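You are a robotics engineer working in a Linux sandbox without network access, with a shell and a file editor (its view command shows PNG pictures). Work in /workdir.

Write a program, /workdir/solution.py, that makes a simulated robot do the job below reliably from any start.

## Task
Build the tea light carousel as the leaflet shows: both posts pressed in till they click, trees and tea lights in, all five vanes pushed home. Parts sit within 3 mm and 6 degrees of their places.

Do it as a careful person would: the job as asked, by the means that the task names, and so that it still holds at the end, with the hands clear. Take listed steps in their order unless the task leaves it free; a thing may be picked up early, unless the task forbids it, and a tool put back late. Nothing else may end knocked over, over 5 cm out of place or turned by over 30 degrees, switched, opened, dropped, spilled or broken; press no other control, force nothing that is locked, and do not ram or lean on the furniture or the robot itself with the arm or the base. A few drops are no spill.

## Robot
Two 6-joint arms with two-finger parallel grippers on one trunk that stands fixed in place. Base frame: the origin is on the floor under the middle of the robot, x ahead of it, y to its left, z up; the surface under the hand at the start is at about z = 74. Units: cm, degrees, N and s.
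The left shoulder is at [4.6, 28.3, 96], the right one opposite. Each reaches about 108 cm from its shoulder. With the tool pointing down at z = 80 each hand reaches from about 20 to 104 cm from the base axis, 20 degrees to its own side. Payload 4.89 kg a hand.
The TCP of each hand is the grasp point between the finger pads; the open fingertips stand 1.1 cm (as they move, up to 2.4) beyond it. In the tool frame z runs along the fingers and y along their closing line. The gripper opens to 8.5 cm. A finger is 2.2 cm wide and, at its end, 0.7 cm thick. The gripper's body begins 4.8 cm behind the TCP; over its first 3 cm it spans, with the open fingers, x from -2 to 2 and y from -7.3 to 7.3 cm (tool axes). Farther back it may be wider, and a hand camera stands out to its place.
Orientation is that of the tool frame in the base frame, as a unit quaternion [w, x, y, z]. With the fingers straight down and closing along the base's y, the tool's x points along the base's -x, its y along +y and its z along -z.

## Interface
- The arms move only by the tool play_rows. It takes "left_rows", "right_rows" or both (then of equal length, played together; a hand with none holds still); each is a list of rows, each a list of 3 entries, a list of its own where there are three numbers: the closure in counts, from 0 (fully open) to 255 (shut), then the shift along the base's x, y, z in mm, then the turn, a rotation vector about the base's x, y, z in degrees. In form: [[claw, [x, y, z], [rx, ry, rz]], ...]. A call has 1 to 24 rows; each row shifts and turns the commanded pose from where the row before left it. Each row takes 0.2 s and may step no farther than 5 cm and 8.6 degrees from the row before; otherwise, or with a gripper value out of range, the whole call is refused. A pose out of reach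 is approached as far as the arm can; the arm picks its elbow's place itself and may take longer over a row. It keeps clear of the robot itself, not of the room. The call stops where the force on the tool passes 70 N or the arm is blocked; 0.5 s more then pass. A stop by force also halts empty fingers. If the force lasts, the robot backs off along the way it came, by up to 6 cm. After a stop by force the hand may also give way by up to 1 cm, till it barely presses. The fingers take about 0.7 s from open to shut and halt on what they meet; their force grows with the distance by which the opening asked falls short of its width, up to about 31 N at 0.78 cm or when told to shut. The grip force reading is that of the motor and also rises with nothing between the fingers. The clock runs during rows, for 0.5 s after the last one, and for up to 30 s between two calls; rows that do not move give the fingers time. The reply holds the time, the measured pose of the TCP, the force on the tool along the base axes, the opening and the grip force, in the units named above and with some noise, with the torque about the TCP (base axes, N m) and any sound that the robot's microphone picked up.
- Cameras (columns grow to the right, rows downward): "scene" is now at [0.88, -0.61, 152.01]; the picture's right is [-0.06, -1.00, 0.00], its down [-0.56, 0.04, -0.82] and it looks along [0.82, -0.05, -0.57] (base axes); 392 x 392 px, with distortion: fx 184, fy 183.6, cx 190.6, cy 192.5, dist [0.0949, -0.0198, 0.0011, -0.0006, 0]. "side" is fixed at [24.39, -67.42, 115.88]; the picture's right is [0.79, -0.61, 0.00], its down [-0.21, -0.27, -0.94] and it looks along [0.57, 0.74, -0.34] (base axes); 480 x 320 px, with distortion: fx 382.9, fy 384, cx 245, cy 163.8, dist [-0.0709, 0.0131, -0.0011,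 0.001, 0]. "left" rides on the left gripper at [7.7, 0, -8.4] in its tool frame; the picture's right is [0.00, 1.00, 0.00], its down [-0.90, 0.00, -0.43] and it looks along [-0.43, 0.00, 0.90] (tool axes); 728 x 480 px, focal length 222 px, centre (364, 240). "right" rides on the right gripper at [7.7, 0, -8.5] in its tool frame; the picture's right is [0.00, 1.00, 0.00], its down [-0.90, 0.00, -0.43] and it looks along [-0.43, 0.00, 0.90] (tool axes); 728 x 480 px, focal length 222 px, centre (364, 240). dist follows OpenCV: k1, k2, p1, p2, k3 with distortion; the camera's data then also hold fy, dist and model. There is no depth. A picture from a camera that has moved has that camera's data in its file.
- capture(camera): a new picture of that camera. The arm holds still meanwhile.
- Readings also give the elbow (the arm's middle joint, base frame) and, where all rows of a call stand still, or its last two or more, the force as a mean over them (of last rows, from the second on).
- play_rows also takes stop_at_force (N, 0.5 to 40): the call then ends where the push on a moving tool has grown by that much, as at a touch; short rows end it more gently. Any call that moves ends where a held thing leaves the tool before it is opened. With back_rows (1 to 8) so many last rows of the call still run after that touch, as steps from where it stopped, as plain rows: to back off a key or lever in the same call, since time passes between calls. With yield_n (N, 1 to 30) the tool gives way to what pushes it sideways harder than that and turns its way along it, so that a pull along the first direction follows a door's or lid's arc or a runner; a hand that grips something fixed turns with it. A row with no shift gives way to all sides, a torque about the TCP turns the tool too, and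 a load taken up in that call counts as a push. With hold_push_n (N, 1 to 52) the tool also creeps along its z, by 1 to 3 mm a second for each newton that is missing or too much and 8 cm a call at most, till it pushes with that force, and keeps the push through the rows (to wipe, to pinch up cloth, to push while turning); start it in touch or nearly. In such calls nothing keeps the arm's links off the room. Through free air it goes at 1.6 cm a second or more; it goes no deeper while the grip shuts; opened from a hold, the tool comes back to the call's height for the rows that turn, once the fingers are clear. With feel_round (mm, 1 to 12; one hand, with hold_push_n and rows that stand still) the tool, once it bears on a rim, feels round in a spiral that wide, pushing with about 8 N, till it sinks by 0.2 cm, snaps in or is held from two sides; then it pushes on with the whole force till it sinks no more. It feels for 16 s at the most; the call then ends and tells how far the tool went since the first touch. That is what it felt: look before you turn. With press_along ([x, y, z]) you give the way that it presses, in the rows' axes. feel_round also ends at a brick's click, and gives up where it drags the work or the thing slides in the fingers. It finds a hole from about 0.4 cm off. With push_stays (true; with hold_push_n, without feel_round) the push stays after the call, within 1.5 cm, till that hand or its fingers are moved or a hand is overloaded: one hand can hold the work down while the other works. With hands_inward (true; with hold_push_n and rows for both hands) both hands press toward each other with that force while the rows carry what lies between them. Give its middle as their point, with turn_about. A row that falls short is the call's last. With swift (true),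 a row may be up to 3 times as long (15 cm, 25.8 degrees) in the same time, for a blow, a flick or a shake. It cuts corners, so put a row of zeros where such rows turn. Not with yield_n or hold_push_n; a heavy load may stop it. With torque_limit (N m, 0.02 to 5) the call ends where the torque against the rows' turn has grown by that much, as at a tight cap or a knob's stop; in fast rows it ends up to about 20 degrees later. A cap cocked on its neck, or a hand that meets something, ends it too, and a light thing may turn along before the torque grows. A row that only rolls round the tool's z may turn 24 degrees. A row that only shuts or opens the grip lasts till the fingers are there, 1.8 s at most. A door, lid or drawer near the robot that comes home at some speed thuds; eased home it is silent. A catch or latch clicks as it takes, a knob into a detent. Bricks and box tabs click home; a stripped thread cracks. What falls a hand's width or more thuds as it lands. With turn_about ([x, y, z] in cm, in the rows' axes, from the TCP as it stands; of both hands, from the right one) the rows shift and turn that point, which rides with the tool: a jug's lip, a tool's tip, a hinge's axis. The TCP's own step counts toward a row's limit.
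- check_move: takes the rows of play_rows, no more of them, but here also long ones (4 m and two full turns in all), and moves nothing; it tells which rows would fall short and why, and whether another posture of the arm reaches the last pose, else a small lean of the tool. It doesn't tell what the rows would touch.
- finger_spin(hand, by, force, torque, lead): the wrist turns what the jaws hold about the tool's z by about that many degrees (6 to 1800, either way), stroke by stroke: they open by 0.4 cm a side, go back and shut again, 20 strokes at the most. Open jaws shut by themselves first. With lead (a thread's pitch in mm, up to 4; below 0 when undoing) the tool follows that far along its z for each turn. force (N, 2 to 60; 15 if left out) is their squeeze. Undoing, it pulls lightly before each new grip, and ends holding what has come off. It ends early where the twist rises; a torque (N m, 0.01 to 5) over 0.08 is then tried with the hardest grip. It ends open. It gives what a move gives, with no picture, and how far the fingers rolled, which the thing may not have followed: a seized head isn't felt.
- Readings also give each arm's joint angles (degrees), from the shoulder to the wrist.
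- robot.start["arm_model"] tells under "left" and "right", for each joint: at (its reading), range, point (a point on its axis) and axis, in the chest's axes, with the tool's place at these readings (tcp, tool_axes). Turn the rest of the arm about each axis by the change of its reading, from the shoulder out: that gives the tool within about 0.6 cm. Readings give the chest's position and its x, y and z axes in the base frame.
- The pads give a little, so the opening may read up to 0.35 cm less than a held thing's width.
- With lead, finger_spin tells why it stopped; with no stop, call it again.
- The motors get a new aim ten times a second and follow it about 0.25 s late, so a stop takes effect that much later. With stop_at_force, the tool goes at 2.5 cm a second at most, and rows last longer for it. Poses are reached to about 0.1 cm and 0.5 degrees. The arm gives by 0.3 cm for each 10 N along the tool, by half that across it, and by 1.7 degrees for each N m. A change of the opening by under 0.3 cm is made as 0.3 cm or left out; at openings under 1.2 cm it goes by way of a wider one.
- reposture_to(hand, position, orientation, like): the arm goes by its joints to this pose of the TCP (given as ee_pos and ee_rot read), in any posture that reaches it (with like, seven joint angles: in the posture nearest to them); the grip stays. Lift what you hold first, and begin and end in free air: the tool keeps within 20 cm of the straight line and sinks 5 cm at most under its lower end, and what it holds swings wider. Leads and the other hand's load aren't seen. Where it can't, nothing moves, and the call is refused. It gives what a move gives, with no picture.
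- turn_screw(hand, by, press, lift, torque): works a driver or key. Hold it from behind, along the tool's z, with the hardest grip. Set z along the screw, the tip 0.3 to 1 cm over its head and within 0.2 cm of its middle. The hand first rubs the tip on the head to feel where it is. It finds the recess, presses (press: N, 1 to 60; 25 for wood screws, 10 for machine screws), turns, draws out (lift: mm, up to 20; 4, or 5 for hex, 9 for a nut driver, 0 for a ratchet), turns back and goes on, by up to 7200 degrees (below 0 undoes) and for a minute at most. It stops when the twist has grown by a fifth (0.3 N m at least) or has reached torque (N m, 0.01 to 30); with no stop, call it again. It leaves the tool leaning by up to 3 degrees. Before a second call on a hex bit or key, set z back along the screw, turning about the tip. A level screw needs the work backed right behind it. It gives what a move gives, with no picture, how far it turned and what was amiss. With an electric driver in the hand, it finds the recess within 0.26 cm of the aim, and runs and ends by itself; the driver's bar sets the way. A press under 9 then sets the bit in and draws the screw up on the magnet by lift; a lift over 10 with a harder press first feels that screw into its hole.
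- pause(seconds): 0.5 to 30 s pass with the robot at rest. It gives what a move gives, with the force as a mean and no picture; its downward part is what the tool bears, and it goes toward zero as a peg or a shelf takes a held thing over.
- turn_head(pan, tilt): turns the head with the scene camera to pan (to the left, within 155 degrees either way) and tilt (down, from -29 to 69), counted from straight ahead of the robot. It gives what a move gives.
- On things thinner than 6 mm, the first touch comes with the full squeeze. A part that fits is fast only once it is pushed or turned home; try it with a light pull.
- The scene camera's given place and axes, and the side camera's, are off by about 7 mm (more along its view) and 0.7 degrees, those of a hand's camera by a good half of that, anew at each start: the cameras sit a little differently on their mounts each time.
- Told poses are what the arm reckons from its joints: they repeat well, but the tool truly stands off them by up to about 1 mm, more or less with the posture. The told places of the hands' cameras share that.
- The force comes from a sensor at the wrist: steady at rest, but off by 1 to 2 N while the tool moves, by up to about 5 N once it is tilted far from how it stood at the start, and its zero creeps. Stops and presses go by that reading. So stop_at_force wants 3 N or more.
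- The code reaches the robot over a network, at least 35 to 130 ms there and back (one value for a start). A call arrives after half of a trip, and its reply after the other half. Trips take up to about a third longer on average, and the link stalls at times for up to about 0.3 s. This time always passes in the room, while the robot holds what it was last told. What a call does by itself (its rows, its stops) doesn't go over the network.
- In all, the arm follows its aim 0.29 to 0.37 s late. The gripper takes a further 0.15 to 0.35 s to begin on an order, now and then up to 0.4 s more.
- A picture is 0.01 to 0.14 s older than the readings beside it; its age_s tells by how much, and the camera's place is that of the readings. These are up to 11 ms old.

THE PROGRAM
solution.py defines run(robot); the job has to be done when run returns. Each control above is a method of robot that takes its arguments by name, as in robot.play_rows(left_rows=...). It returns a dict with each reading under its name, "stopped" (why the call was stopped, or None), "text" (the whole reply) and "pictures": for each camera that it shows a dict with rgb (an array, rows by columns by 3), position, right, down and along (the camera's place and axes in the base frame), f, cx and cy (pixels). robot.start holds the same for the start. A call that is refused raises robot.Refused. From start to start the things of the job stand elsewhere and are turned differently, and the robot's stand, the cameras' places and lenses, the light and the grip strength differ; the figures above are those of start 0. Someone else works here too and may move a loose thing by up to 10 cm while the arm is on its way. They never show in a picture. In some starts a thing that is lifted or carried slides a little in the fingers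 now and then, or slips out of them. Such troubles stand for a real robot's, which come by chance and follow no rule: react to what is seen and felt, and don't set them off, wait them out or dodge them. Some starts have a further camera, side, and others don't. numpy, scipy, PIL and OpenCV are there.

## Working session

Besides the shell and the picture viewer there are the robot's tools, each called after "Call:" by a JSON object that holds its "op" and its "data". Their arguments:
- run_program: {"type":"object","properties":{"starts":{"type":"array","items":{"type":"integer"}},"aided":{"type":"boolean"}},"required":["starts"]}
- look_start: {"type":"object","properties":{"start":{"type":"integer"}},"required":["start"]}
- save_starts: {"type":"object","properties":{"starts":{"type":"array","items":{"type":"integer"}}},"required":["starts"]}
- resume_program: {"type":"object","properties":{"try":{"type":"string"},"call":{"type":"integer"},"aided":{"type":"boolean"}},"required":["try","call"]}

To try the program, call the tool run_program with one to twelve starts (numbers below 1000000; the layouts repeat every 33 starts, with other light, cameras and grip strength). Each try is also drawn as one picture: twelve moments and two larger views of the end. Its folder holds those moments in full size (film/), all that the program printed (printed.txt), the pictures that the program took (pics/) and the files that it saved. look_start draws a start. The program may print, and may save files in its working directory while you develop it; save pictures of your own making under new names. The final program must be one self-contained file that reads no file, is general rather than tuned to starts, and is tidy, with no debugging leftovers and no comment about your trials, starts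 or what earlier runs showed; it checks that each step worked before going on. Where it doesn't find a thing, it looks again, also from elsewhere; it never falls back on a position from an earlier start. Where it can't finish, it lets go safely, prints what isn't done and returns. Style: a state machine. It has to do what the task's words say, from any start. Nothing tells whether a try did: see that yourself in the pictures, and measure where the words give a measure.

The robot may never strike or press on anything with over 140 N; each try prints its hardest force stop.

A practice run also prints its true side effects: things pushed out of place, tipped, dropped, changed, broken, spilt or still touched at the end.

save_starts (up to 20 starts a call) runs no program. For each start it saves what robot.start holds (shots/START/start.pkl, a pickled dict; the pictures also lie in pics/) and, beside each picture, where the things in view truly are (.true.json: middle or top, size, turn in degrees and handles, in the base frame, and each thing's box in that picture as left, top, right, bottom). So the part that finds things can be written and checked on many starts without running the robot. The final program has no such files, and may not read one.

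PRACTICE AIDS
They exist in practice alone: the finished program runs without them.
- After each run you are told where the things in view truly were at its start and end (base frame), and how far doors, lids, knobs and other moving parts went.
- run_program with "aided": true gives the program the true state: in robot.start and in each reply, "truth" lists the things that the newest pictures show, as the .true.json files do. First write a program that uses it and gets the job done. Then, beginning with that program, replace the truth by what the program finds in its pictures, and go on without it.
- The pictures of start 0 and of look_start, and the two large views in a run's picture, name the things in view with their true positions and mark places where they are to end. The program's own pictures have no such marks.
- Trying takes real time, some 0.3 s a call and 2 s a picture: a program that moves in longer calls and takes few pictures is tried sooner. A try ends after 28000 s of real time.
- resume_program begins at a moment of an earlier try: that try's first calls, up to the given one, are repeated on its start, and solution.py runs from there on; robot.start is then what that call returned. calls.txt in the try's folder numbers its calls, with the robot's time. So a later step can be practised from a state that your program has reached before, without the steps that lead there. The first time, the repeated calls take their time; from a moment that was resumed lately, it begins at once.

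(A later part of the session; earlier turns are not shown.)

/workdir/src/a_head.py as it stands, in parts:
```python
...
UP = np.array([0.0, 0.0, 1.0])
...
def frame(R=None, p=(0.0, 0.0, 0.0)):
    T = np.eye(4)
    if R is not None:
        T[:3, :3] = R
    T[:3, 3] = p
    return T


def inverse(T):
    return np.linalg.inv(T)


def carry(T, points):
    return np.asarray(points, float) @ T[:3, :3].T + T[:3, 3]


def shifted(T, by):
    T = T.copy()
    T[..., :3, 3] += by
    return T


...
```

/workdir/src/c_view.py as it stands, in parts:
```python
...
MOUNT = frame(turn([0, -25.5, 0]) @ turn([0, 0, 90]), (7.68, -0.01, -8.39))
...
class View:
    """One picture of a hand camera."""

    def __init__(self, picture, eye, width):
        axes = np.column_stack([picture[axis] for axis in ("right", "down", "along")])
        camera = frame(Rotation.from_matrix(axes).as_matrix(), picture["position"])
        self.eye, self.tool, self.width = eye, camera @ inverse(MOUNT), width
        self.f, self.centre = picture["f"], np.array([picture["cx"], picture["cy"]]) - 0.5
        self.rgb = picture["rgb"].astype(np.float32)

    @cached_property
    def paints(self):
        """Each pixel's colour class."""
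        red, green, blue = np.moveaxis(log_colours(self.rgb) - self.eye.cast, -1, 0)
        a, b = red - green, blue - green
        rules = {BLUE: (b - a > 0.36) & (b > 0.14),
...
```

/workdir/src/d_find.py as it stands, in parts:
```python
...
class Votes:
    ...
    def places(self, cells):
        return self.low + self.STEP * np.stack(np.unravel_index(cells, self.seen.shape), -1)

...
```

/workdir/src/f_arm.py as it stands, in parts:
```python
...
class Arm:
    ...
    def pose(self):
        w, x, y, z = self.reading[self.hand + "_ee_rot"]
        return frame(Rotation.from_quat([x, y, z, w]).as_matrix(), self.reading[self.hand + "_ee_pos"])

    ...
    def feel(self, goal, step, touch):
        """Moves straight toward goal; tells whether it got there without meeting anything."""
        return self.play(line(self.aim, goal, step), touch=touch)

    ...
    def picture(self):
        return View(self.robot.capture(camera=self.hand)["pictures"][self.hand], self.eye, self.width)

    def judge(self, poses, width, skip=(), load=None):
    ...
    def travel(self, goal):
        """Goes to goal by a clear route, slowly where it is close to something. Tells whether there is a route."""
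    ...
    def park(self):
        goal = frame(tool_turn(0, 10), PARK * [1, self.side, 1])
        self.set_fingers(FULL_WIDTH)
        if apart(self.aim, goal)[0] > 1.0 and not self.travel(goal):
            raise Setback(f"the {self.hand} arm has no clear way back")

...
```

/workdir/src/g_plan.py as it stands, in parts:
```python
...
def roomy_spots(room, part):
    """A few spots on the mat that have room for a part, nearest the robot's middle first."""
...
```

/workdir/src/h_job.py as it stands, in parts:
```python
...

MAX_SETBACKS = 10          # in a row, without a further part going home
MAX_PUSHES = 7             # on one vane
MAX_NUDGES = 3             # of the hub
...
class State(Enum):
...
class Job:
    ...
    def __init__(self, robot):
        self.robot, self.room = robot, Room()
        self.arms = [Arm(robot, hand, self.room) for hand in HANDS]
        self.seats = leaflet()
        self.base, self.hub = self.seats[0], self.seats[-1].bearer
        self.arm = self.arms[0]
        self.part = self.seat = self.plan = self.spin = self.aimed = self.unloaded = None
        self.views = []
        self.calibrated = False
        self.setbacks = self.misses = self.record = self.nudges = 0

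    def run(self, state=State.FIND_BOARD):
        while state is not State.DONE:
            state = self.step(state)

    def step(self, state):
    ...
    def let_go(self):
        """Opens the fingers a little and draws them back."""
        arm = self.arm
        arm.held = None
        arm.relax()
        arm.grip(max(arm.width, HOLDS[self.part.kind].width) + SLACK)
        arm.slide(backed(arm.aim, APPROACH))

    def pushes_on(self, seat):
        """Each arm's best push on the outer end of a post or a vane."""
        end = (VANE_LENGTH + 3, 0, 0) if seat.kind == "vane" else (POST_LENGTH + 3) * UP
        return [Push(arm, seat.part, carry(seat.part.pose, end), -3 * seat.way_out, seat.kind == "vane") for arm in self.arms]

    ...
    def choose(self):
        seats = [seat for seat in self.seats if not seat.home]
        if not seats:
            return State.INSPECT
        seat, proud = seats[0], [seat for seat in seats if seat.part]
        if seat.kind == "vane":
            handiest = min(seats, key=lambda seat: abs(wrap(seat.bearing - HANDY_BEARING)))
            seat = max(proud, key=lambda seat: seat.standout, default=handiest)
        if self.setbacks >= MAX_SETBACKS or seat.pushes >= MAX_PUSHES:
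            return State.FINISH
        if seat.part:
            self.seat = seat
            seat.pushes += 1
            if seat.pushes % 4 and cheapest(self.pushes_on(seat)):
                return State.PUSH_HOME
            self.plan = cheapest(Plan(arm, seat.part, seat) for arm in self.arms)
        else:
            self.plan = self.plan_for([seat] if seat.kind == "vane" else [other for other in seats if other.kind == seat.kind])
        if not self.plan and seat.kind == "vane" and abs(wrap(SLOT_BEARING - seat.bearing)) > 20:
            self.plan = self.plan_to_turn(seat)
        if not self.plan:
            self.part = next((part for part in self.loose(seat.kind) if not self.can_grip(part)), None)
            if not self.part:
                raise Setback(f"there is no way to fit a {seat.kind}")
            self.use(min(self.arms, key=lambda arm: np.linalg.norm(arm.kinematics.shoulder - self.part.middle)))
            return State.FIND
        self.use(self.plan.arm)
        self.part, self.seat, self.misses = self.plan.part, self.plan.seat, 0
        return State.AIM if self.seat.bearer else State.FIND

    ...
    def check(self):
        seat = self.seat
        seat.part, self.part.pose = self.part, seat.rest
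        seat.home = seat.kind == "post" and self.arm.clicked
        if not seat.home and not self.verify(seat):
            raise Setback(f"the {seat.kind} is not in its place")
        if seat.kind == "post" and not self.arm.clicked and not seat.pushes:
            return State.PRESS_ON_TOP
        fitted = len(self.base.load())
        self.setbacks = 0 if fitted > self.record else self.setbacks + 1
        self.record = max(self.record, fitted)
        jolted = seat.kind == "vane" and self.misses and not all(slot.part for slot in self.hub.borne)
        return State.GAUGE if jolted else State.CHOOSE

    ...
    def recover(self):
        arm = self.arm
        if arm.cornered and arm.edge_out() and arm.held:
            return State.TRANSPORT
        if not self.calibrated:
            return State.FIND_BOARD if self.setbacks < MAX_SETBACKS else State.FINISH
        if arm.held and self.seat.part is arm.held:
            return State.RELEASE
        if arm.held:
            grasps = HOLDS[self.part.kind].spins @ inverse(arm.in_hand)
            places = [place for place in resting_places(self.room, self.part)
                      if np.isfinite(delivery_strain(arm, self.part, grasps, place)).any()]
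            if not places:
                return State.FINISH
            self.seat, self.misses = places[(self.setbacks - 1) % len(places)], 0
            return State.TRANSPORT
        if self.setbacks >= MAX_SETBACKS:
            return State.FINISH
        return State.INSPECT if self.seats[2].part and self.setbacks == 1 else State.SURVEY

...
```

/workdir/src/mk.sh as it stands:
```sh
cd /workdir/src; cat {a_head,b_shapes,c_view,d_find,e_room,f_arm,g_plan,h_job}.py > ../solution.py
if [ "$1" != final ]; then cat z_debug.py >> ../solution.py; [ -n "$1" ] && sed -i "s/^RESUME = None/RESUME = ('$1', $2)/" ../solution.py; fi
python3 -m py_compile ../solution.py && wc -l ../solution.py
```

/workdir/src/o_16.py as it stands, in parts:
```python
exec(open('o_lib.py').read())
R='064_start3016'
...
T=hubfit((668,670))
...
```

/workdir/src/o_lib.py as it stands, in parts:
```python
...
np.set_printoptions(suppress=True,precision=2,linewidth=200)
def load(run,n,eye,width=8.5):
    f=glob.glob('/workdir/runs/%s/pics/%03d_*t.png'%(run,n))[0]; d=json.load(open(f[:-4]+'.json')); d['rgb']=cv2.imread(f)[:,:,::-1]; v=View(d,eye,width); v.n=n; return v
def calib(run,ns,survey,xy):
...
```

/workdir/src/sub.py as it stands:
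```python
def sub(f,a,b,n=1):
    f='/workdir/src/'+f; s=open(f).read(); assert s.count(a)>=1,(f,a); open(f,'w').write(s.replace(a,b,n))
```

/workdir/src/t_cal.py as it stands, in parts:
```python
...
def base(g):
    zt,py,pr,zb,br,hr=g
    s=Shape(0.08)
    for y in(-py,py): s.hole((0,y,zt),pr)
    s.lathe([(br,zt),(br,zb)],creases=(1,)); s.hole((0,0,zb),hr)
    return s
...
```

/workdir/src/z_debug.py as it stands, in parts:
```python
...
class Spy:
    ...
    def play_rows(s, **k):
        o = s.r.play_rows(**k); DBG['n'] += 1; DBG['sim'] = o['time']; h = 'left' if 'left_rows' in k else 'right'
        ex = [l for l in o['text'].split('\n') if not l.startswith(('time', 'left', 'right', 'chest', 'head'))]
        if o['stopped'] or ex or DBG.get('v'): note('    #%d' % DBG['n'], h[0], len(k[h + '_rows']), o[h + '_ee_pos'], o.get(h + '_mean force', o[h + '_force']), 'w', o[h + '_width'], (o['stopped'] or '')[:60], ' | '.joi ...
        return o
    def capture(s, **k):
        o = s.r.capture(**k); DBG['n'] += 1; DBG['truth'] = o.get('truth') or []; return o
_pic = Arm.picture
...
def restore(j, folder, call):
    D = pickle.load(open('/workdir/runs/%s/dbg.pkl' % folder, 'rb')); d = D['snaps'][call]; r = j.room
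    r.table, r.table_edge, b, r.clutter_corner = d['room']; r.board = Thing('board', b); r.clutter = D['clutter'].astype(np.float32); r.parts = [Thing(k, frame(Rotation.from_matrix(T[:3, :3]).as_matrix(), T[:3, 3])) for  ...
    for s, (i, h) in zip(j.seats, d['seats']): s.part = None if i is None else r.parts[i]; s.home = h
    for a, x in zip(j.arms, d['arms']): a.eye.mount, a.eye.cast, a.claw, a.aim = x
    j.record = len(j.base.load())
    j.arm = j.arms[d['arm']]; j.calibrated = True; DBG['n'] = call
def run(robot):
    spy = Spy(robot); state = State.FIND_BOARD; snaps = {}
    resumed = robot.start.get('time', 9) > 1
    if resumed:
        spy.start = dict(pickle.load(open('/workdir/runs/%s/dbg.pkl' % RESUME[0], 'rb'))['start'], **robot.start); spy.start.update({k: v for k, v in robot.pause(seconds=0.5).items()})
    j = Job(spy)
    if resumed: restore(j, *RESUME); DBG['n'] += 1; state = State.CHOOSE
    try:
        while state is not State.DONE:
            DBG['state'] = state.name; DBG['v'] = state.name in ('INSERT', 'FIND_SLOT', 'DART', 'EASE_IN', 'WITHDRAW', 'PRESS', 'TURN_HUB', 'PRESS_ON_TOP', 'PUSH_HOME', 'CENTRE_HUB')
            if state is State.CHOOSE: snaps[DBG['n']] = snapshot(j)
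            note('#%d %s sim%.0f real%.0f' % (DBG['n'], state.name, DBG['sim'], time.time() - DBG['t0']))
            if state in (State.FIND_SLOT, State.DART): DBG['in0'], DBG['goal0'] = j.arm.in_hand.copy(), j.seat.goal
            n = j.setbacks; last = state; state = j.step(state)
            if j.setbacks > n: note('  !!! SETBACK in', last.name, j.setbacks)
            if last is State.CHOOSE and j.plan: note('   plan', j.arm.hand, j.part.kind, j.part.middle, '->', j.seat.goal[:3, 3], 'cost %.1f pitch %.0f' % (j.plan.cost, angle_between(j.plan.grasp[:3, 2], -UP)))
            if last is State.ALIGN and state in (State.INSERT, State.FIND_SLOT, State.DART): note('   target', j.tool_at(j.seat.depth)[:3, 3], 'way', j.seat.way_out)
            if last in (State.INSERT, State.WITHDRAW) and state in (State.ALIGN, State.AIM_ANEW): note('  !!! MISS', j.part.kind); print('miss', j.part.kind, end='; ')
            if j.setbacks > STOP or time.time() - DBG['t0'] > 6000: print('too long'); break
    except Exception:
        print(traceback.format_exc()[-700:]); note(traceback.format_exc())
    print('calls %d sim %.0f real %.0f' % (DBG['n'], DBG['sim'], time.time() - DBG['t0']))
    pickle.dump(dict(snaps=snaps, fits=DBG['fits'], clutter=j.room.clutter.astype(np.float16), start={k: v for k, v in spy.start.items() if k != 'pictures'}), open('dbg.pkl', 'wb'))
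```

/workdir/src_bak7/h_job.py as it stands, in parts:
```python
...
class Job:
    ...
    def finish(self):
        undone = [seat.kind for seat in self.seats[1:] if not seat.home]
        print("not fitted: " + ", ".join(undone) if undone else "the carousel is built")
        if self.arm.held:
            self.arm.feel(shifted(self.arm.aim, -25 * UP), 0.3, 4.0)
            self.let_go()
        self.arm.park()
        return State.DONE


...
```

```bash
cd /workdir/src; cat > /tmp/ed.py <<'E'
from sub import sub
sub('c_view.py','''    """One picture of a hand camera."""

    def __init__(self, picture, eye, width):
        axes = np.column_stack([picture[axis] for axis in ("right", "down", "along")])
        camera = frame(Rotation.from_matrix(axes).as_matrix(), picture["position"])
        self.eye, self.tool, self.width = eye, camera @ inverse(MOUNT), width
''','''    """One picture of a hand camera. It is placed by the arm's own reading of the TCP, which the moves go by as well."""

    def __init__(self, picture, tcp, eye, width):
        axes = np.column_stack([picture[axis] for axis in ("right", "down", "along")])
        self.tool = frame(Rotation.from_matrix(axes).as_matrix() @ MOUNT[:3, :3].T, tcp)
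        self.eye, self.width = eye, width
''')
sub('f_arm.py','''        return View(self.robot.capture(camera=self.hand)["pictures"][self.hand], self.eye, self.width)
''','''        reply = self.robot.capture(camera=self.hand)
        return View(reply["pictures"][self.hand], reply[self.hand + "_ee_pos"], self.eye, self.width)
''')
sub('h_job.py','''MAX_SETBACKS = 10          # in a row, without a further part going home
''','''MAX_SETBACKS = 10          # in a row, without a part going home
MAX_FITTINGS = 28          # counting those of parts that have come off again
''')
sub('h_job.py','self.setbacks = self.misses = self.record = self.nudges = 0','self.setbacks = self.misses = self.fittings = self.nudges = 0')
sub('h_job.py','''        if self.setbacks >= MAX_SETBACKS or seat.pushes >= MAX_PUSHES:''','''        if self.setbacks >= MAX_SETBACKS or self.fittings >= MAX_FITTINGS or seat.pushes >= MAX_PUSHES:''')
sub('h_job.py','''        fitted = len(self.base.load())
        self.setbacks = 0 if fitted > self.record else self.setbacks + 1
        self.record = max(self.record, fitted)
''','''        self.setbacks, self.fittings = 0, self.fittings + 1
''')
sub('h_job.py','''            if not places:
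                return State.FINISH
            self.seat, self.misses = places[(self.setbacks - 1) % len(places)], 0
            return State.TRANSPORT
''','''            if places:
                self.seat, self.misses = places[(self.setbacks - 1) % len(places)], 0
                return State.TRANSPORT
            self.put_down()
''')
sub('h_job.py','''        arm = self.arm
        if arm.held:
            middle = carry(arm.aim @ arm.in_hand, arm.held.centre)
            for spot in roomy_spots(self.room, arm.held):
                if arm.travel(shifted(arm.aim, spot + 12 * UP - middle)):
                    break
            arm.feel(shifted(arm.aim, -25 * UP), 0.3, 4.0)
            self.let_go()
        arm.park()
''','''        if self.arm.held:
            self.put_down()
        self.arm.park()
''')
sub('h_job.py','''    def pushes_on(self, seat):''','''    def put_down(self):
        """Lowers the held part onto a free spot just as it is held, and lets go of it."""
        arm, part = self.arm, self.part
        middle = carry(arm.aim @ arm.in_hand, part.centre)
        for spot in roomy_spots(self.room, part):
            if arm.travel(shifted(arm.aim, spot + 12 * UP - middle)):
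                break
        arm.feel(shifted(arm.aim, -25 * UP), 0.3, 4.0)
        part.pose = arm.pose @ arm.in_hand
        self.let_go()

    def pushes_on(self, seat):''')
sub('z_debug.py','j.record = len(j.base.load())','j.fittings = len(j.base.load())')
E
PYTHONPATH=. python3 /tmp/ed.py; grep -n "record" *_*.py | grep -v "^t_\|^x"; grep -n "def frame" -A8 a_head.py; python3 - <<'E'
import pickle,glob,numpy as np
L=pickle.load(open('/workdir/runs/025_start1/log.pkl','rb'))
print(L[3]['read']['text'][:600])
E
grep -n "capture" x_lib.py | head
```

```text
39:def frame(R=None, p=(0.0, 0.0, 0.0)):
40-    T = np.eye(4)
41-    if R is not None:
42-        T[:3, :3] = R
43-    T[:3, 3] = p
44-    return T
45-
46-
47-def inverse(T):
time: 9.2
left_ee_pos: [89.85, 15.28, 98.83]
left_ee_rot: [0.128, 0.086, 0.988, -0.011]
left_force: [-0.2, 0.2, -0.2]
left_mean force: [-0.17, -0.35, -0.03]
left_torque: [-0.03, -0.04, -0.03]
left_width: 8.5
left_grip_force: 0.0
left_joint angles: [8.8, 49.0, 0.0, 47.1, 111.0, 89.7, -1.0]
left_elbow: [37.59, 36.42, 123.88]
right_ee_pos: [52.01, -39.93, 103.96]
right_ee_rot: [0.089, -0.002, 0.996, 0.0]
right_force: [-0.4, -1.0, -0.1]
right_mean force: [-0.16, -0.67, -0.32]
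right_torque: [0.13, -0.04, 0.02]
right_width: 8.5
right_grip_force: 0.1
right_joint angles: [-15.9, -10.4, 0.0, 117.8, 117
30:        r=s.r.capture(camera=h); p=r['pictures'][h]
```

```bash
cd /workdir/src; sed -n 22,40p x_lib.py; grep -n "capture" x*.py e*.py | head; python3 - <<'E'
import pickle,glob,numpy as np
for f in ('005_start0','006_start0','008_start0'):
    L=pickle.load(open('/workdir/runs/%s/log.pkl'%f,'rb'))
    print([('mean' in e['read']['text'], e['read']['time']) for e in L[:6]]); print(L[2]['read']['text'][-400:])
E
head -12 /workdir/runs/006_start0/calls.txt
```

```text
        p0,R0=s.pose(h); R=R0 if R is None else R
        d=np.array(p)-p0; w=np.degrees((R*R0.inv()).as_rotvec())
        n=int(max(1,np.ceil(np.linalg.norm(d)/step),np.ceil(np.linalg.norm(w)/8.)))
        return s.rows(h,[[s.claw[h],list(d*10/n),list(w/n)]]*n,**k)
    def rel(s,h,d,**k): return s.move(h,s.pose(h)[0]+np.array(d),**k)
    def grip(s,h,c,n=2):
        s.claw[h]=c; return s.rows(h,[[c,[0,0,0],[0,0,0]]]*n)
    def snap(s,h,name):
        r=s.r.capture(camera=h); p=r['pictures'][h]
        s.log.append(dict(name=name,hand=h,pic=p,read={k:v for k,v in s.last.items() if k not in('pictures',)},truth=r.get('truth')))
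        return p
    def save(s): pickle.dump(s.log,open('log.pkl','wb'))
    def look(s,h,target,yaw,pitch,dist,name,up=12,over=92):
        R=ori(yaw,pitch)
        a=np.radians(25.5-up)
        d=R.apply([-np.sin(a),0,np.cos(a)])
        p=np.array(target)-dist*d-R.apply([7.7,0,-8.4])
        p0,_=s.pose(h)
        s.move(h,[p0[0],p0[1],max(p0[2],over)]); s.move(h,[p[0],p[1],max(p[2],over)],R); s.move(h,p,R,stop_at_force=None) if 0 else s.move(h,p,R)
x11.py:3:    j.arm.robot.capture(camera=j.arm.hand); T = DBG['truth']; hub = [t for t in T if t['name'].endswith('hub')]
x12.py:3:    j.arm.robot.capture(camera=j.arm.hand); T = DBG['truth']; hub = [t for t in T if t['name'].endswith('hub')]
x13.py:3:    j.arm.robot.capture(camera=j.arm.hand); T = DBG['truth']; hub = [t for t in T if t['name'].endswith('hub')]
x6.py:4:    T = j.robot.r.capture(camera='scene').get('truth') or []
x8.py:3:    T = j.robot.r.capture(camera='right').get('truth') or []
x_lib.py:30:        r=s.r.capture(camera=h); p=r['pictures'][h]
x_lib2.py:44:        r=s.r.capture(camera=h); p=r['pictures'][h]
x_lib3.py:59:        r=s.r.capture(camera=h); p=r['pictures'][h]; s.n+=1; s.truth=r.get('truth')
e8.py:5:    r=a.r.capture(camera='scene'); a.log.append(dict(name='scene',pic=r['pictures']['scene'],truth=r['truth']))
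[(True, 1.4), (True, 3.3), (True, 5.1), (True, 7.2), (True, 9.0), (True, 10.8)]

right_mean force: [0.07, -0.06, 0.01]
right_torque: [0.0, 0.01, -0.01]
right_width: 4.53
right_grip_force: 0.0
right_joint angles: [0.7, 12.3, 0.0, 89.2, 101.4, 90.0, 0.7]
right_elbow: [15.01, -41.2, 137.5]
right joints allow a turn about the tool's z of: [170.0, -170.0]
chest position: [-0.01, 0.0, 96.0]
chest axes: [[1.0, 0.0, 0.0], [0.0, 1.0, 0.0], [0.0, 0.0, 1.0]]
head pan, tilt: [-3.6, 34.5]
[(True, 22.0), (False, 24.6), (False, 26.4), (False, 30.1), (False, 34.5), (False, 38.7)]
ght_force: [0.0, -1.1, -0.1]
right_torque: [0.11, 0.02, 0.12]
right_width: 8.51
right_grip_force: 0.1
right_joint angles: [19.5, 51.2, 0.0, 82.7, 178.7, 89.6, -0.3]
right_elbow: [36.98, -30.29, 122.6]
right joints allow a turn about the tool's z of: [170.0, -170.0]
chest position: [-0.01, 0.0, 96.0]
chest axes: [[1.0, 0.0, 0.0001], [0.0, 1.0, 0.0], [-0.0001, 0.0, 1.0]]
head pan, tilt: [-3.6, 34.5]
[(False, 2.7), (True, 9.4), (False, 18.8), (True, 20.6), (False, 22.4), (False, 27.0)]
.0, 0.0]
right_force: [-0.3, -0.2, 0.1]
right_torque: [0.02, -0.04, 0.0]
right_width: 8.51
right_grip_force: 0.1
right_joint angles: [0.7, 12.3, 0.0, 89.2, 101.4, 90.0, 0.7]
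right_elbow: [15.01, -41.2, 137.5]
left joints allow a turn about the tool's z of: [160.0, -180.0]
chest position: [-0.01, 0.0, 96.0]
chest axes: [[1.0, 0.0, 0.0], [0.0, 1.0, 0.0], [0.0, 0.0, 1.0]]
head pan, tilt: [-3.6, 34.5]
1 1.5 s play_rows
2 2.5 s play_rows
3 3.4 s play_rows
4 4.3 s play_rows
5 5.2 s play_rows
6 6.1 s play_rows
7 7.0 s play_rows
8 8.0 s play_rows
9 8.9 s play_rows
10 9.8 s play_rows
11 10.7 s play_rows
12 11.7 s play_rows
```

```bash
cd /workdir/src; cat > /tmp/ed.py <<'E'
from sub import sub
sub('z_debug.py',"DBG['truth'] = o.get('truth') or []; return o","DBG['truth'] = o.get('truth') or []; h = k['camera']; DBG.setdefault('d', []).append((DBG['n'], h, DBG['state'], o.get(h + '_ee_pos'), {a: b for a, b in o['pictures'][h].items() if a != 'rgb'})); return o")
sub('z_debug.py',"pickle.dump(dict(snaps=snaps,","pickle.dump(dict(d=DBG.get('d'), snaps=snaps,")
sub('o_lib.py',"v=View(d,eye,width)","v=View(d,told_tcp(d),eye,width)")
sub('o_lib.py',"def load(","def told_tcp(d): return np.array(d['position'])-np.column_stack([d[a] for a in ('right','down','along')])@MOUNT[:3,:3].T@MOUNT[:3,3]\ndef load(")
E
PYTHONPATH=. python3 /tmp/ed.py; bash mk.sh; python3 -m pyflakes /workdir/solution.py 2>/dev/null | head; python3 o_16.py | head -3
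```

```text
2594 ../solution.py
mount [-0.52  0.07  0.54] [ 0.25 -0.33 -0.11] s0.83 [83.9  -0.09 76.29] y-0.01
(668, 670) grp s0.66 [83.89  0.16 92.32] lean [-1.79  4.84] mouth [85.29 -1.92 93.54] bear -56.5
(668, 670) hub s0.59 [83.87  0.17 92.34] lean [-1.62  4.09] mouth [85.25 -1.93 93.53] bear -57.0
```

Call:
{"op": "run_program", "data": {"starts": [3016,3019,1014,1027], "aided": true}}

```text
start 3016: the program ran to its end; ended at 8 s after 4 calls; force stops 0; side effects: none; picture: runs/066_start3016/film.png
truly, at the start (base frame, cm): carousel turntable middle [73.0, 25.9, 76.5], turned -124.0 degrees; wooden tree middle [77.8, 36.0, 77.5], turned 86.0 degrees; beeswax tea light middle [65.8, -21.1, 75.7], turned -178.0 degrees; wooden tree middle [78.7, 14.9, 77.5], turned -19.0 degrees; beeswax tea light middle [70.9, -28.1, 75.7], turned 102.0 degrees; carousel bridge middle [64.2, 5.0, 75.4], turned 89.0 degrees; carousel spindle middle [90.4, 26.0, 82.4], turned -90.0 degrees; carousel hub middle [78.4, -16.5, 75.9], turned -90.0 degrees; carousel vane middle [89.7, -17.5, 75.7], turned 0.0 degrees; carousel vane middle [89.7, -24.5, 75.7], turned 0.0 degrees; carousel vane middle [89.7, -31.5, 75.7], turned 0.0 degrees; carousel vane middle [78.7, -24.5, 75.7], turned 0.0 degrees; carousel vane middle [78.7, -31.5, 75.7], turned 0.0 degrees; carousel post middle [90.4, 33.0, 81.7], turned -90.0 degrees; carousel post middle [90.4, 19.0, 81.7], turned -90.0 degrees
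truly, at the end (base frame, cm): carousel turntable middle [73.0, 25.9, 76.5], turned -124.0 degrees; wooden tree middle [77.8, 36.0, 77.5], turned 86.0 degrees; beeswax tea light middle [65.8, -21.1, 75.7], turned -178.0 degrees; wooden tree middle [78.7, 14.9, 77.5], turned -19.0 degrees; beeswax tea light middle [70.9, -28.1, 75.7], turned 102.0 degrees; carousel bridge middle [64.2, 5.0, 75.4], turned 89.0 degrees; carousel spindle middle [90.4, 26.0, 82.4], turned -90.0 degrees; carousel hub middle [78.4, -16.5, 75.9], turned -90.0 degrees; carousel vane middle [89.7, -17.5, 75.7], turned 0.0 degrees; carousel vane middle [89.7, -24.5, 75.7], turned 0.0 degrees; carousel vane middle [89.7, -31.5, 75.7], turned 0.0 degrees; carousel vane middle [78.7, -24.5, 75.7], turned 0.0 degrees; carousel vane middle [78.7, -31.5, 75.7], turned 0.0 degrees; carousel post middle [90.4, 33.0, 81.7], turned -90.0 degrees; carousel post middle [90.4, 19.0, 81.7], turned -90.0 degrees
())()
           ~~~~~~~~~~~~~~~~~~~~~~~~~~~~~~~~~^^
  File "solution.py", line 1967, in find_board
    views = arm.picture_from([frame(tool_turn(0, 10), place) for place in places])
  File "solution.py", line 1292, in picture_from
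    return [self.picture()]
            ~~~~~~~~~~~~^^
  File "solution.py", line 2514, in _picture
    v = _pic(s); v.n = DBG['n']; v.hand = s.hand; cv2.imwrite('v%03d.png' % v.n, v.rgb[:, :, ::-1].astype(np.uint8)); return v
  File "solution.py", line 1185, in picture
    return View(reply["pictures"][self.hand], reply[self.hand + "_ee_pos"], self.eye, self.width)
                                              ~~~~~^^^^^^^^^^^^^^^^^^^^^^^
KeyError: 'left_ee_pos'

calls 4 sim 7 real 10

start 3019: the program ran to its end; ended at 7 s after 4 calls; force stops 0; side effects: none; picture: runs/066_start3019/film.png
truly, at the start (base frame, cm): carousel turntable middle [74.4, 19.0, 76.8], turned -90.0 degrees; wooden tree middle [77.4, 36.0, 77.5], turned 42.0 degrees; beeswax tea light middle [64.3, -12.6, 75.7], turned 2.0 degrees; wooden tree middle [74.4, 27.6, 77.5], turned 37.0 degrees; beeswax tea light middle [65.0, -35.3, 75.7], turned 81.0 degrees; carousel bridge middle [63.9, 6.2, 75.4], turned -81.0 degrees; carousel spindle middle [90.4, 26.0, 82.4], turned -90.0 degrees; carousel hub middle [78.4, -16.5, 75.9], turned -90.0 degrees; carousel vane middle [89.7, -17.5, 75.7], turned 0.0 degrees; carousel vane middle [89.7, -24.5, 75.7], turned 0.0 degrees; carousel vane middle [89.7, -31.5, 75.7], turned 0.0 degrees; carousel vane middle [78.7, -24.5, 75.7], turned 0.0 degrees; carousel vane middle [78.7, -31.5, 75.7], turned 0.0 degrees; carousel post middle [90.4, 33.0, 81.7], turned -90.0 degrees; carousel post middle [90.4, 19.0, 81.7], turned -90.0 degrees
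truly, at the end (base frame, cm): carousel turntable middle [74.4, 19.0, 76.8], turned -90.0 degrees; wooden tree middle [77.4, 36.0, 77.5], turned 42.0 degrees; beeswax tea light middle [64.3, -12.6, 75.7], turned 2.0 degrees; wooden tree middle [74.4, 27.6, 77.5], turned 37.0 degrees; beeswax tea light middle [65.0, -35.3, 75.7], turned 81.0 degrees; carousel bridge middle [63.9, 6.2, 75.4], turned -81.0 degrees; carousel spindle middle [90.4, 26.0, 82.4], turned -90.0 degrees; carousel hub middle [78.4, -16.5, 75.9], turned -90.0 degrees; carousel vane middle [89.7, -17.5, 75.7], turned 0.0 degrees; carousel vane middle [89.7, -24.5, 75.7], turned 0.0 degrees; carousel vane middle [89.7, -31.5, 75.7], turned 0.0 degrees; carousel vane middle [78.7, -24.5, 75.7], turned 0.0 degrees; carousel vane middle [78.7, -31.5, 75.7], turned 0.0 degrees; carousel post middle [90.4, 33.0, 81.7], turned -90.0 degrees; carousel post middle [90.4, 19.0, 81.7], turned -90.0 degrees
())()
           ~~~~~~~~~~~~~~~~~~~~~~~~~~~~~~~~~^^
  File "solution.py", line 1967, in find_board
    views = arm.picture_from([frame(tool_turn(0, 10), place) for place in places])
  File "solution.py", line 1292, in picture_from
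    return [self.picture()]
            ~~~~~~~~~~~~^^
  File "solution.py", line 2514, in _picture
    v = _pic(s); v.n = DBG['n']; v.hand = s.hand; cv2.imwrite('v%03d.png' % v.n, v.rgb[:, :, ::-1].astype(np.uint8)); return v
  File "solution.py", line 1185, in picture
    return View(reply["pictures"][self.hand], reply[self.hand + "_ee_pos"], self.eye, self.width)
                                              ~~~~~^^^^^^^^^^^^^^^^^^^^^^^
KeyError: 'left_ee_pos'

calls 4 sim 7 real 10

start 1014: the program ran to its end; ended at 7 s after 4 calls; force stops 0; side effects: none; picture: runs/066_start1014/film.png
truly, at the start (base frame, cm): carousel turntable middle [79.4, 14.0, 76.8], turned -90.0 degrees; wooden tree middle [83.5, 28.8, 77.5], turned -74.0 degrees; beeswax tea light middle [69.5, -37.3, 75.7], turned 33.0 degrees; wooden tree middle [91.8, 22.7, 76.3], turned -123.0 degrees; beeswax tea light middle [83.4, -43.1, 75.4], turned -2.0 degrees; carousel bridge middle [69.3, -7.6, 75.4], turned -95.0 degrees; carousel spindle middle [95.4, 21.0, 82.4], turned -90.0 degrees; carousel hub middle [83.5, -18.9, 75.9], turned -179.0 degrees; carousel vane middle [94.7, -22.5, 75.7], turned 0.0 degrees; carousel vane middle [94.7, -29.5, 75.7], turned 0.0 degrees; carousel vane middle [94.7, -36.5, 75.7], turned 0.0 degrees; carousel vane middle [83.7, -29.5, 75.7], turned 0.0 degrees; carousel vane middle [83.7, -36.5, 75.7], turned 0.0 degrees; carousel post middle [95.4, 28.0, 81.7], turned -90.0 degrees; carousel post middle [95.4, 14.0, 81.7], turned -90.0 degrees
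truly, at the end (base frame, cm): carousel turntable middle [79.4, 14.0, 76.8], turned -90.0 degrees; wooden tree middle [83.5, 28.8, 77.5], turned -74.0 degrees; beeswax tea light middle [69.5, -37.3, 75.7], turned 33.0 degrees; wooden tree middle [91.8, 22.7, 76.3], turned -123.0 degrees; beeswax tea light middle [83.4, -43.1, 75.4], turned -2.0 degrees; carousel bridge middle [69.3, -7.6, 75.4], turned -95.0 degrees; carousel spindle middle [95.4, 21.0, 82.4], turned -90.0 degrees; carousel hub middle [83.5, -18.9, 75.9], turned -179.0 degrees; carousel vane middle [94.7, -22.5, 75.7], turned 0.0 degrees; carousel vane middle [94.7, -29.5, 75.7], turned 0.0 degrees; carousel vane middle [94.7, -36.5, 75.7], turned 0.0 degrees; carousel vane middle [83.7, -29.5, 75.7], turned 0.0 degrees; carousel vane middle [83.7, -36.5, 75.7], turned 0.0 degrees; carousel post middle [95.4, 28.0, 81.7], turned -90.0 degrees; carousel post middle [95.4, 14.0, 81.7], turned -90.0 degrees
())()
           ~~~~~~~~~~~~~~~~~~~~~~~~~~~~~~~~~^^
  File "solution.py", line 1967, in find_board
    views = arm.picture_from([frame(tool_turn(0, 10), place) for place in places])
  File "solution.py", line 1292, in picture_from
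    return [self.picture()]
            ~~~~~~~~~~~~^^
  File "solution.py", line 2514, in _picture
    v = _pic(s); v.n = DBG['n']; v.hand = s.hand; cv2.imwrite('v%03d.png' % v.n, v.rgb[:, :, ::-1].astype(np.uint8)); return v
  File "solution.py", line 1185, in picture
    return View(reply["pictures"][self.hand], reply[self.hand + "_ee_pos"], self.eye, self.width)
                                              ~~~~~^^^^^^^^^^^^^^^^^^^^^^^
KeyError: 'left_ee_pos'

calls 4 sim 7 real 11

start 1027: the program ran to its end; ended at 7 s after 4 calls; force stops 0; side effects: none; picture: runs/066_start1027/film.png
truly, at the start (base frame, cm): carousel turntable middle [74.4, 14.0, 76.8], turned -90.0 degrees; wooden tree middle [73.2, 27.8, 77.5], turned 141.0 degrees; beeswax tea light middle [64.3, -26.6, 75.7], turned -17.0 degrees; wooden tree middle [82.2, 15.4, 77.5], turned 119.0 degrees; beeswax tea light middle [92.9, -44.4, 74.8], turned 150.0 degrees; carousel bridge middle [65.4, -10.9, 75.4], turned 76.0 degrees; carousel spindle middle [90.4, 21.0, 82.4], turned -90.0 degrees; carousel hub middle [79.9, -22.5, 75.9], turned -70.0 degrees; carousel vane middle [89.7, -22.5, 75.7], turned 0.0 degrees; carousel vane middle [89.7, -29.5, 75.7], turned 0.0 degrees; carousel vane middle [89.7, -36.5, 75.7], turned 0.0 degrees; carousel vane middle [78.7, -29.5, 75.7], turned 0.0 degrees; carousel vane middle [78.7, -36.5, 75.7], turned 0.0 degrees; carousel post middle [90.4, 28.0, 81.7], turned -90.0 degrees; carousel post middle [90.4, 14.0, 81.7], turned -90.0 degrees; carousel base middle [83.9, -5.0, 76.4], turned -90.0 degrees
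truly, at the end (base frame, cm): carousel turntable middle [74.4, 14.0, 76.8], turned -90.0 degrees; wooden tree middle [73.2, 27.8, 77.5], turned 141.0 degrees; beeswax tea light middle [64.3, -26.6, 75.7], turned -17.0 degrees; wooden tree middle [82.2, 15.4, 77.5], turned 119.0 degrees; beeswax tea light middle [92.9, -44.4, 74.8], turned 150.0 degrees; carousel bridge middle [65.4, -10.9, 75.4], turned 76.0 degrees; carousel spindle middle [90.4, 21.0, 82.4], turned -90.0 degrees; carousel hub middle [79.9, -22.5, 75.9], turned -70.0 degrees; carousel vane middle [89.7, -22.5, 75.7], turned 0.0 degrees; carousel vane middle [89.7, -29.5, 75.7], turned 0.0 degrees; carousel vane middle [89.7, -36.5, 75.7], turned 0.0 degrees; carousel vane middle [78.7, -29.5, 75.7], turned 0.0 degrees; carousel vane middle [78.7, -36.5, 75.7], turned 0.0 degrees; carousel post middle [90.4, 28.0, 81.7], turned -90.0 degrees; carousel post middle [90.4, 14.0, 81.7], turned -90.0 degrees
())()
           ~~~~~~~~~~~~~~~~~~~~~~~~~~~~~~~~~^^
  File "solution.py", line 1967, in find_board
    views = arm.picture_from([frame(tool_turn(0, 10), place) for place in places])
  File "solution.py", line 1292, in picture_from
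    return [self.picture()]
            ~~~~~~~~~~~~^^
  File "solution.py", line 2514, in _picture
    v = _pic(s); v.n = DBG['n']; v.hand = s.hand; cv2.imwrite('v%03d.png' % v.n, v.rgb[:, :, ::-1].astype(np.uint8)); return v
  File "solution.py", line 1185, in picture
    return View(reply["pictures"][self.hand], reply[self.hand + "_ee_pos"], self.eye, self.width)
                                              ~~~~~^^^^^^^^^^^^^^^^^^^^^^^
KeyError: 'left_ee_pos'

calls 4 sim 7 real 10
```

```bash
cd /workdir/src; cat > /tmp/ed.py <<'E'
from sub import sub
sub('f_arm.py','''        reply = self.robot.capture(camera=self.hand)
        return View(reply["pictures"][self.hand], reply[self.hand + "_ee_pos"], self.eye, self.width)
''','''        return View(self.robot.capture(camera=self.hand)["pictures"][self.hand], self.pose[:3, 3], self.eye, self.width)
''')
sub('z_debug.py',"o.get(h + '_ee_pos'), {a","DBG.get('last', {}).get(h + '_ee_pos'), {a")
sub('z_debug.py',"DBG['n'] += 1; DBG['sim'] = o['time'];","DBG['n'] += 1; DBG['last'] = o; DBG['sim'] = o['time'];")
E
PYTHONPATH=. python3 /tmp/ed.py; bash mk.sh; grep -n "\.picture()" h_job.py f_arm.py
```

```text
2593 ../solution.py
h_job.py:207:            pose, support = best_fit(turntable.shape, tipped, [arm.picture()], leeway(0.07, 2.0), WIDE[2:], self.room.others(turntable))
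h_job.py:549:        view, others = arm.picture(), self.room.others(part)
h_job.py:572:        self.weigh_up_grip(arm.picture())
h_job.py:591:        view = arm.picture()
f_arm.py:222:                return [self.picture()]
f_arm.py:252:                views.append(self.picture())
```

Call:
{"op": "run_program", "data": {"starts": [3016,3019,1014,1027], "aided": true}}

```text
start 3016: the program ran to its end; ended at 1403 s after 694 calls; force stops 0; side effects: none; picture: runs/067_start3016/film.png
truly, at the start (base frame, cm): carousel turntable middle [73.0, 25.9, 76.5], turned -124.0 degrees; wooden tree middle [77.8, 36.0, 77.5], turned 86.0 degrees; beeswax tea light middle [65.8, -21.1, 75.7], turned -178.0 degrees; wooden tree middle [78.7, 14.9, 77.5], turned -19.0 degrees; beeswax tea light middle [70.9, -28.1, 75.7], turned 102.0 degrees; carousel bridge middle [64.2, 5.0, 75.4], turned 89.0 degrees; carousel spindle middle [90.4, 26.0, 82.4], turned -90.0 degrees; carousel hub middle [78.4, -16.5, 75.9], turned -90.0 degrees; carousel vane middle [89.7, -17.5, 75.7], turned 0.0 degrees; carousel vane middle [89.7, -24.5, 75.7], turned 0.0 degrees; carousel vane middle [89.7, -31.5, 75.7], turned 0.0 degrees; carousel vane middle [78.7, -24.5, 75.7], turned 0.0 degrees; carousel vane middle [78.7, -31.5, 75.7], turned 0.0 degrees; carousel post middle [90.4, 33.0, 81.7], turned -90.0 degrees; carousel post middle [90.4, 19.0, 81.7], turned -90.0 degrees
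truly, at the end (base frame, cm): carousel turntable middle [83.8, 0.0, 78.6], turned -92.0 degrees; wooden tree middle [84.0, 2.9, 80.5], turned 54.0 degrees; beeswax tea light middle [76.9, 0.1, 77.7], turned -166.0 degrees; wooden tree middle [83.7, -2.9, 80.5], turned -31.0 degrees; beeswax tea light middle [90.7, 0.0, 77.7], turned 114.0 degrees; carousel bridge middle [83.8, 0.1, 88.4], turned 90.0 degrees; carousel spindle middle [83.8, 0.0, 86.2], turned -119.0 degrees; carousel hub middle [83.8, 0.1, 93.4], turned -16.0 degrees; carousel vane middle [83.9, -5.3, 93.2], turned -89.0 degrees; carousel vane middle [78.7, -1.7, 93.2], turned -161.0 degrees; carousel vane middle [86.9, 4.6, 93.2], turned 54.0 degrees; carousel vane middle [89.0, -1.5, 93.2], turned -18.0 degrees; carousel vane middle [80.5, 4.4, 93.1], turned 127.0 degrees; carousel post middle [83.8, -7.1, 82.4], turned -114.0 degrees; carousel post middle [83.9, 7.3, 82.4], turned -102.0 degrees
miss vane; miss vane; miss vane; miss vane; miss vane; WITHDRAW: the vane does not go in
the carousel is built
calls 694 sim 1403 real 2982

start 3019: the program ran to its end; ended at 1290 s after 634 calls; force stops 0; side effects: none; picture: runs/067_start3019/film.png
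truly, at the start (base frame, cm): carousel turntable middle [74.4, 19.0, 76.8], turned -90.0 degrees; wooden tree middle [77.4, 36.0, 77.5], turned 42.0 degrees; beeswax tea light middle [64.3, -12.6, 75.7], turned 2.0 degrees; wooden tree middle [74.4, 27.6, 77.5], turned 37.0 degrees; beeswax tea light middle [65.0, -35.3, 75.7], turned 81.0 degrees; carousel bridge middle [63.9, 6.2, 75.4], turned -81.0 degrees; carousel spindle middle [90.4, 26.0, 82.4], turned -90.0 degrees; carousel hub middle [78.4, -16.5, 75.9], turned -90.0 degrees; carousel vane middle [89.7, -17.5, 75.7], turned 0.0 degrees; carousel vane middle [89.7, -24.5, 75.7], turned 0.0 degrees; carousel vane middle [89.7, -31.5, 75.7], turned 0.0 degrees; carousel vane middle [78.7, -24.5, 75.7], turned 0.0 degrees; carousel vane middle [78.7, -31.5, 75.7], turned 0.0 degrees; carousel post middle [90.4, 33.0, 81.7], turned -90.0 degrees; carousel post middle [90.4, 19.0, 81.7], turned -90.0 degrees
truly, at the end (base frame, cm): carousel turntable middle [83.9, 0.0, 78.6], turned -87.0 degrees; wooden tree middle [84.0, -2.9, 80.5], turned 15.0 degrees; beeswax tea light middle [90.8, -0.1, 77.7], turned 2.0 degrees; wooden tree middle [83.8, 2.9, 80.5], turned 18.0 degrees; beeswax tea light middle [77.0, -0.1, 77.7], turned 118.0 degrees; carousel bridge middle [83.8, 0.0, 88.4], turned -90.0 degrees; carousel spindle middle [83.9, 0.0, 86.2], turned -119.0 degrees; carousel hub middle [83.9, 0.0, 93.4], turned -17.0 degrees; carousel vane middle [80.7, 4.4, 93.1], turned 125.0 degrees; carousel vane middle [78.8, -1.7, 93.2], turned -162.0 degrees; carousel vane middle [83.9, -5.4, 93.2], turned -90.0 degrees; carousel vane middle [89.0, -1.6, 93.2], turned -18.0 degrees; carousel vane middle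 [87.1, 4.4, 93.2], turned 54.0 degrees; carousel post middle [83.9, -7.2, 82.4], turned -114.0 degrees; carousel post middle [83.9, 7.2, 82.4], turned -102.0 degrees
the carousel is built
calls 634 sim 1290 real 2784

start 1014: the program ran to its end; ended at 1755 s after 867 calls; force stops 0; side effects: none; picture: runs/067_start1014/film.png
truly, at the start (base frame, cm): carousel turntable middle [79.4, 14.0, 76.8], turned -90.0 degrees; wooden tree middle [83.5, 28.8, 77.5], turned -74.0 degrees; beeswax tea light middle [69.5, -37.3, 75.7], turned 33.0 degrees; wooden tree middle [91.8, 22.7, 76.3], turned -123.0 degrees; beeswax tea light middle [83.4, -43.1, 75.4], turned -2.0 degrees; carousel bridge middle [69.3, -7.6, 75.4], turned -95.0 degrees; carousel spindle middle [95.4, 21.0, 82.4], turned -90.0 degrees; carousel hub middle [83.5, -18.9, 75.9], turned -179.0 degrees; carousel vane middle [94.7, -22.5, 75.7], turned 0.0 degrees; carousel vane middle [94.7, -29.5, 75.7], turned 0.0 degrees; carousel vane middle [94.7, -36.5, 75.7], turned 0.0 degrees; carousel vane middle [83.7, -29.5, 75.7], turned 0.0 degrees; carousel vane middle [83.7, -36.5, 75.7], turned 0.0 degrees; carousel post middle [95.4, 28.0, 81.7], turned -90.0 degrees; carousel post middle [95.4, 14.0, 81.7], turned -90.0 degrees
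truly, at the end (base frame, cm): carousel turntable middle [88.9, -5.0, 78.6], turned -85.0 degrees; wooden tree middle [88.7, -2.1, 80.5], turned -123.0 degrees; beeswax tea light middle [95.7, -4.9, 77.7], turned 59.0 degrees; wooden tree middle [89.1, -7.8, 80.5], turned -74.0 degrees; beeswax tea light middle [81.9, -4.9, 77.7], turned 28.0 degrees; carousel bridge middle [88.8, -4.9, 88.4], turned -90.0 degrees; carousel spindle middle [88.9, -5.0, 86.2], turned -126.0 degrees; carousel hub middle [88.8, -4.9, 93.4], turned -88.0 degrees; carousel vane middle [88.9, -10.4, 93.2], turned -89.0 degrees; carousel vane middle [83.7, -6.8, 93.1], turned -161.0 degrees; carousel vane middle [85.5, -0.6, 93.1], turned 126.0 degrees; carousel vane middle [94.0, -6.5, 93.2], turned -17.0 degrees; carousel vane middle [91.9, -0.5, 93.2], turned 54.0 degrees; carousel post middle [88.9, -12.2, 82.4], turned -114.0 degrees; carousel post middle [88.9, 2.2, 82.4], turned -102.0 degrees
miss post; miss post; miss spindle; miss vane; miss vane; miss vane; miss vane; the carousel is built
calls 867 sim 1755 real 3687

start 1027: the program ran to its end; ended at 1379 s after 694 calls; force stops 0; side effects: none; picture: runs/067_start1027/film.png
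truly, at the start (base frame, cm): carousel turntable middle [74.4, 14.0, 76.8], turned -90.0 degrees; wooden tree middle [73.2, 27.8, 77.5], turned 141.0 degrees; beeswax tea light middle [64.3, -26.6, 75.7], turned -17.0 degrees; wooden tree middle [82.2, 15.4, 77.5], turned 119.0 degrees; beeswax tea light middle [92.9, -44.4, 74.8], turned 150.0 degrees; carousel bridge middle [65.4, -10.9, 75.4], turned 76.0 degrees; carousel spindle middle [90.4, 21.0, 82.4], turned -90.0 degrees; carousel hub middle [79.9, -22.5, 75.9], turned -70.0 degrees; carousel vane middle [89.7, -22.5, 75.7], turned 0.0 degrees; carousel vane middle [89.7, -29.5, 75.7], turned 0.0 degrees; carousel vane middle [89.7, -36.5, 75.7], turned 0.0 degrees; carousel vane middle [78.7, -29.5, 75.7], turned 0.0 degrees; carousel vane middle [78.7, -36.5, 75.7], turned 0.0 degrees; carousel post middle [90.4, 28.0, 81.7], turned -90.0 degrees; carousel post middle [90.4, 14.0, 81.7], turned -90.0 degrees; carousel base middle [83.9, -5.0, 76.4], turned -90.0 degrees
truly, at the end (base frame, cm): carousel turntable middle [83.9, -5.0, 78.6], turned -87.0 degrees; wooden tree middle [84.1, -7.9, 80.5], turned 114.0 degrees; beeswax tea light middle [90.8, -5.0, 77.7], turned -5.0 degrees; wooden tree middle [83.8, -2.1, 80.5], turned 105.0 degrees; beeswax tea light middle [77.0, -5.0, 77.7], turned -138.0 degrees; carousel bridge middle [83.8, -5.1, 88.4], turned 90.0 degrees; carousel spindle middle [83.9, -5.0, 86.2], turned -115.0 degrees; carousel hub middle [83.9, -5.1, 93.4], turned 56.0 degrees; carousel vane middle [84.0, -10.6, 93.1], turned -90.0 degrees; carousel vane middle [78.7, -6.9, 93.1], turned -162.0 degrees; carousel vane middle [80.6, -0.6, 93.2], turned 126.0 degrees; carousel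 vane middle [89.2, -6.7, 93.2], turned -18.0 degrees; carousel vane middle [87.1, -0.6, 93.2], turned 54.0 degrees; carousel post middle [83.9, -12.2, 82.4], turned -114.0 degrees; carousel post middle [83.9, 2.2, 82.4], turned -103.0 degrees
miss vane; the carousel is built
calls 694 sim 1378 real 2955
```

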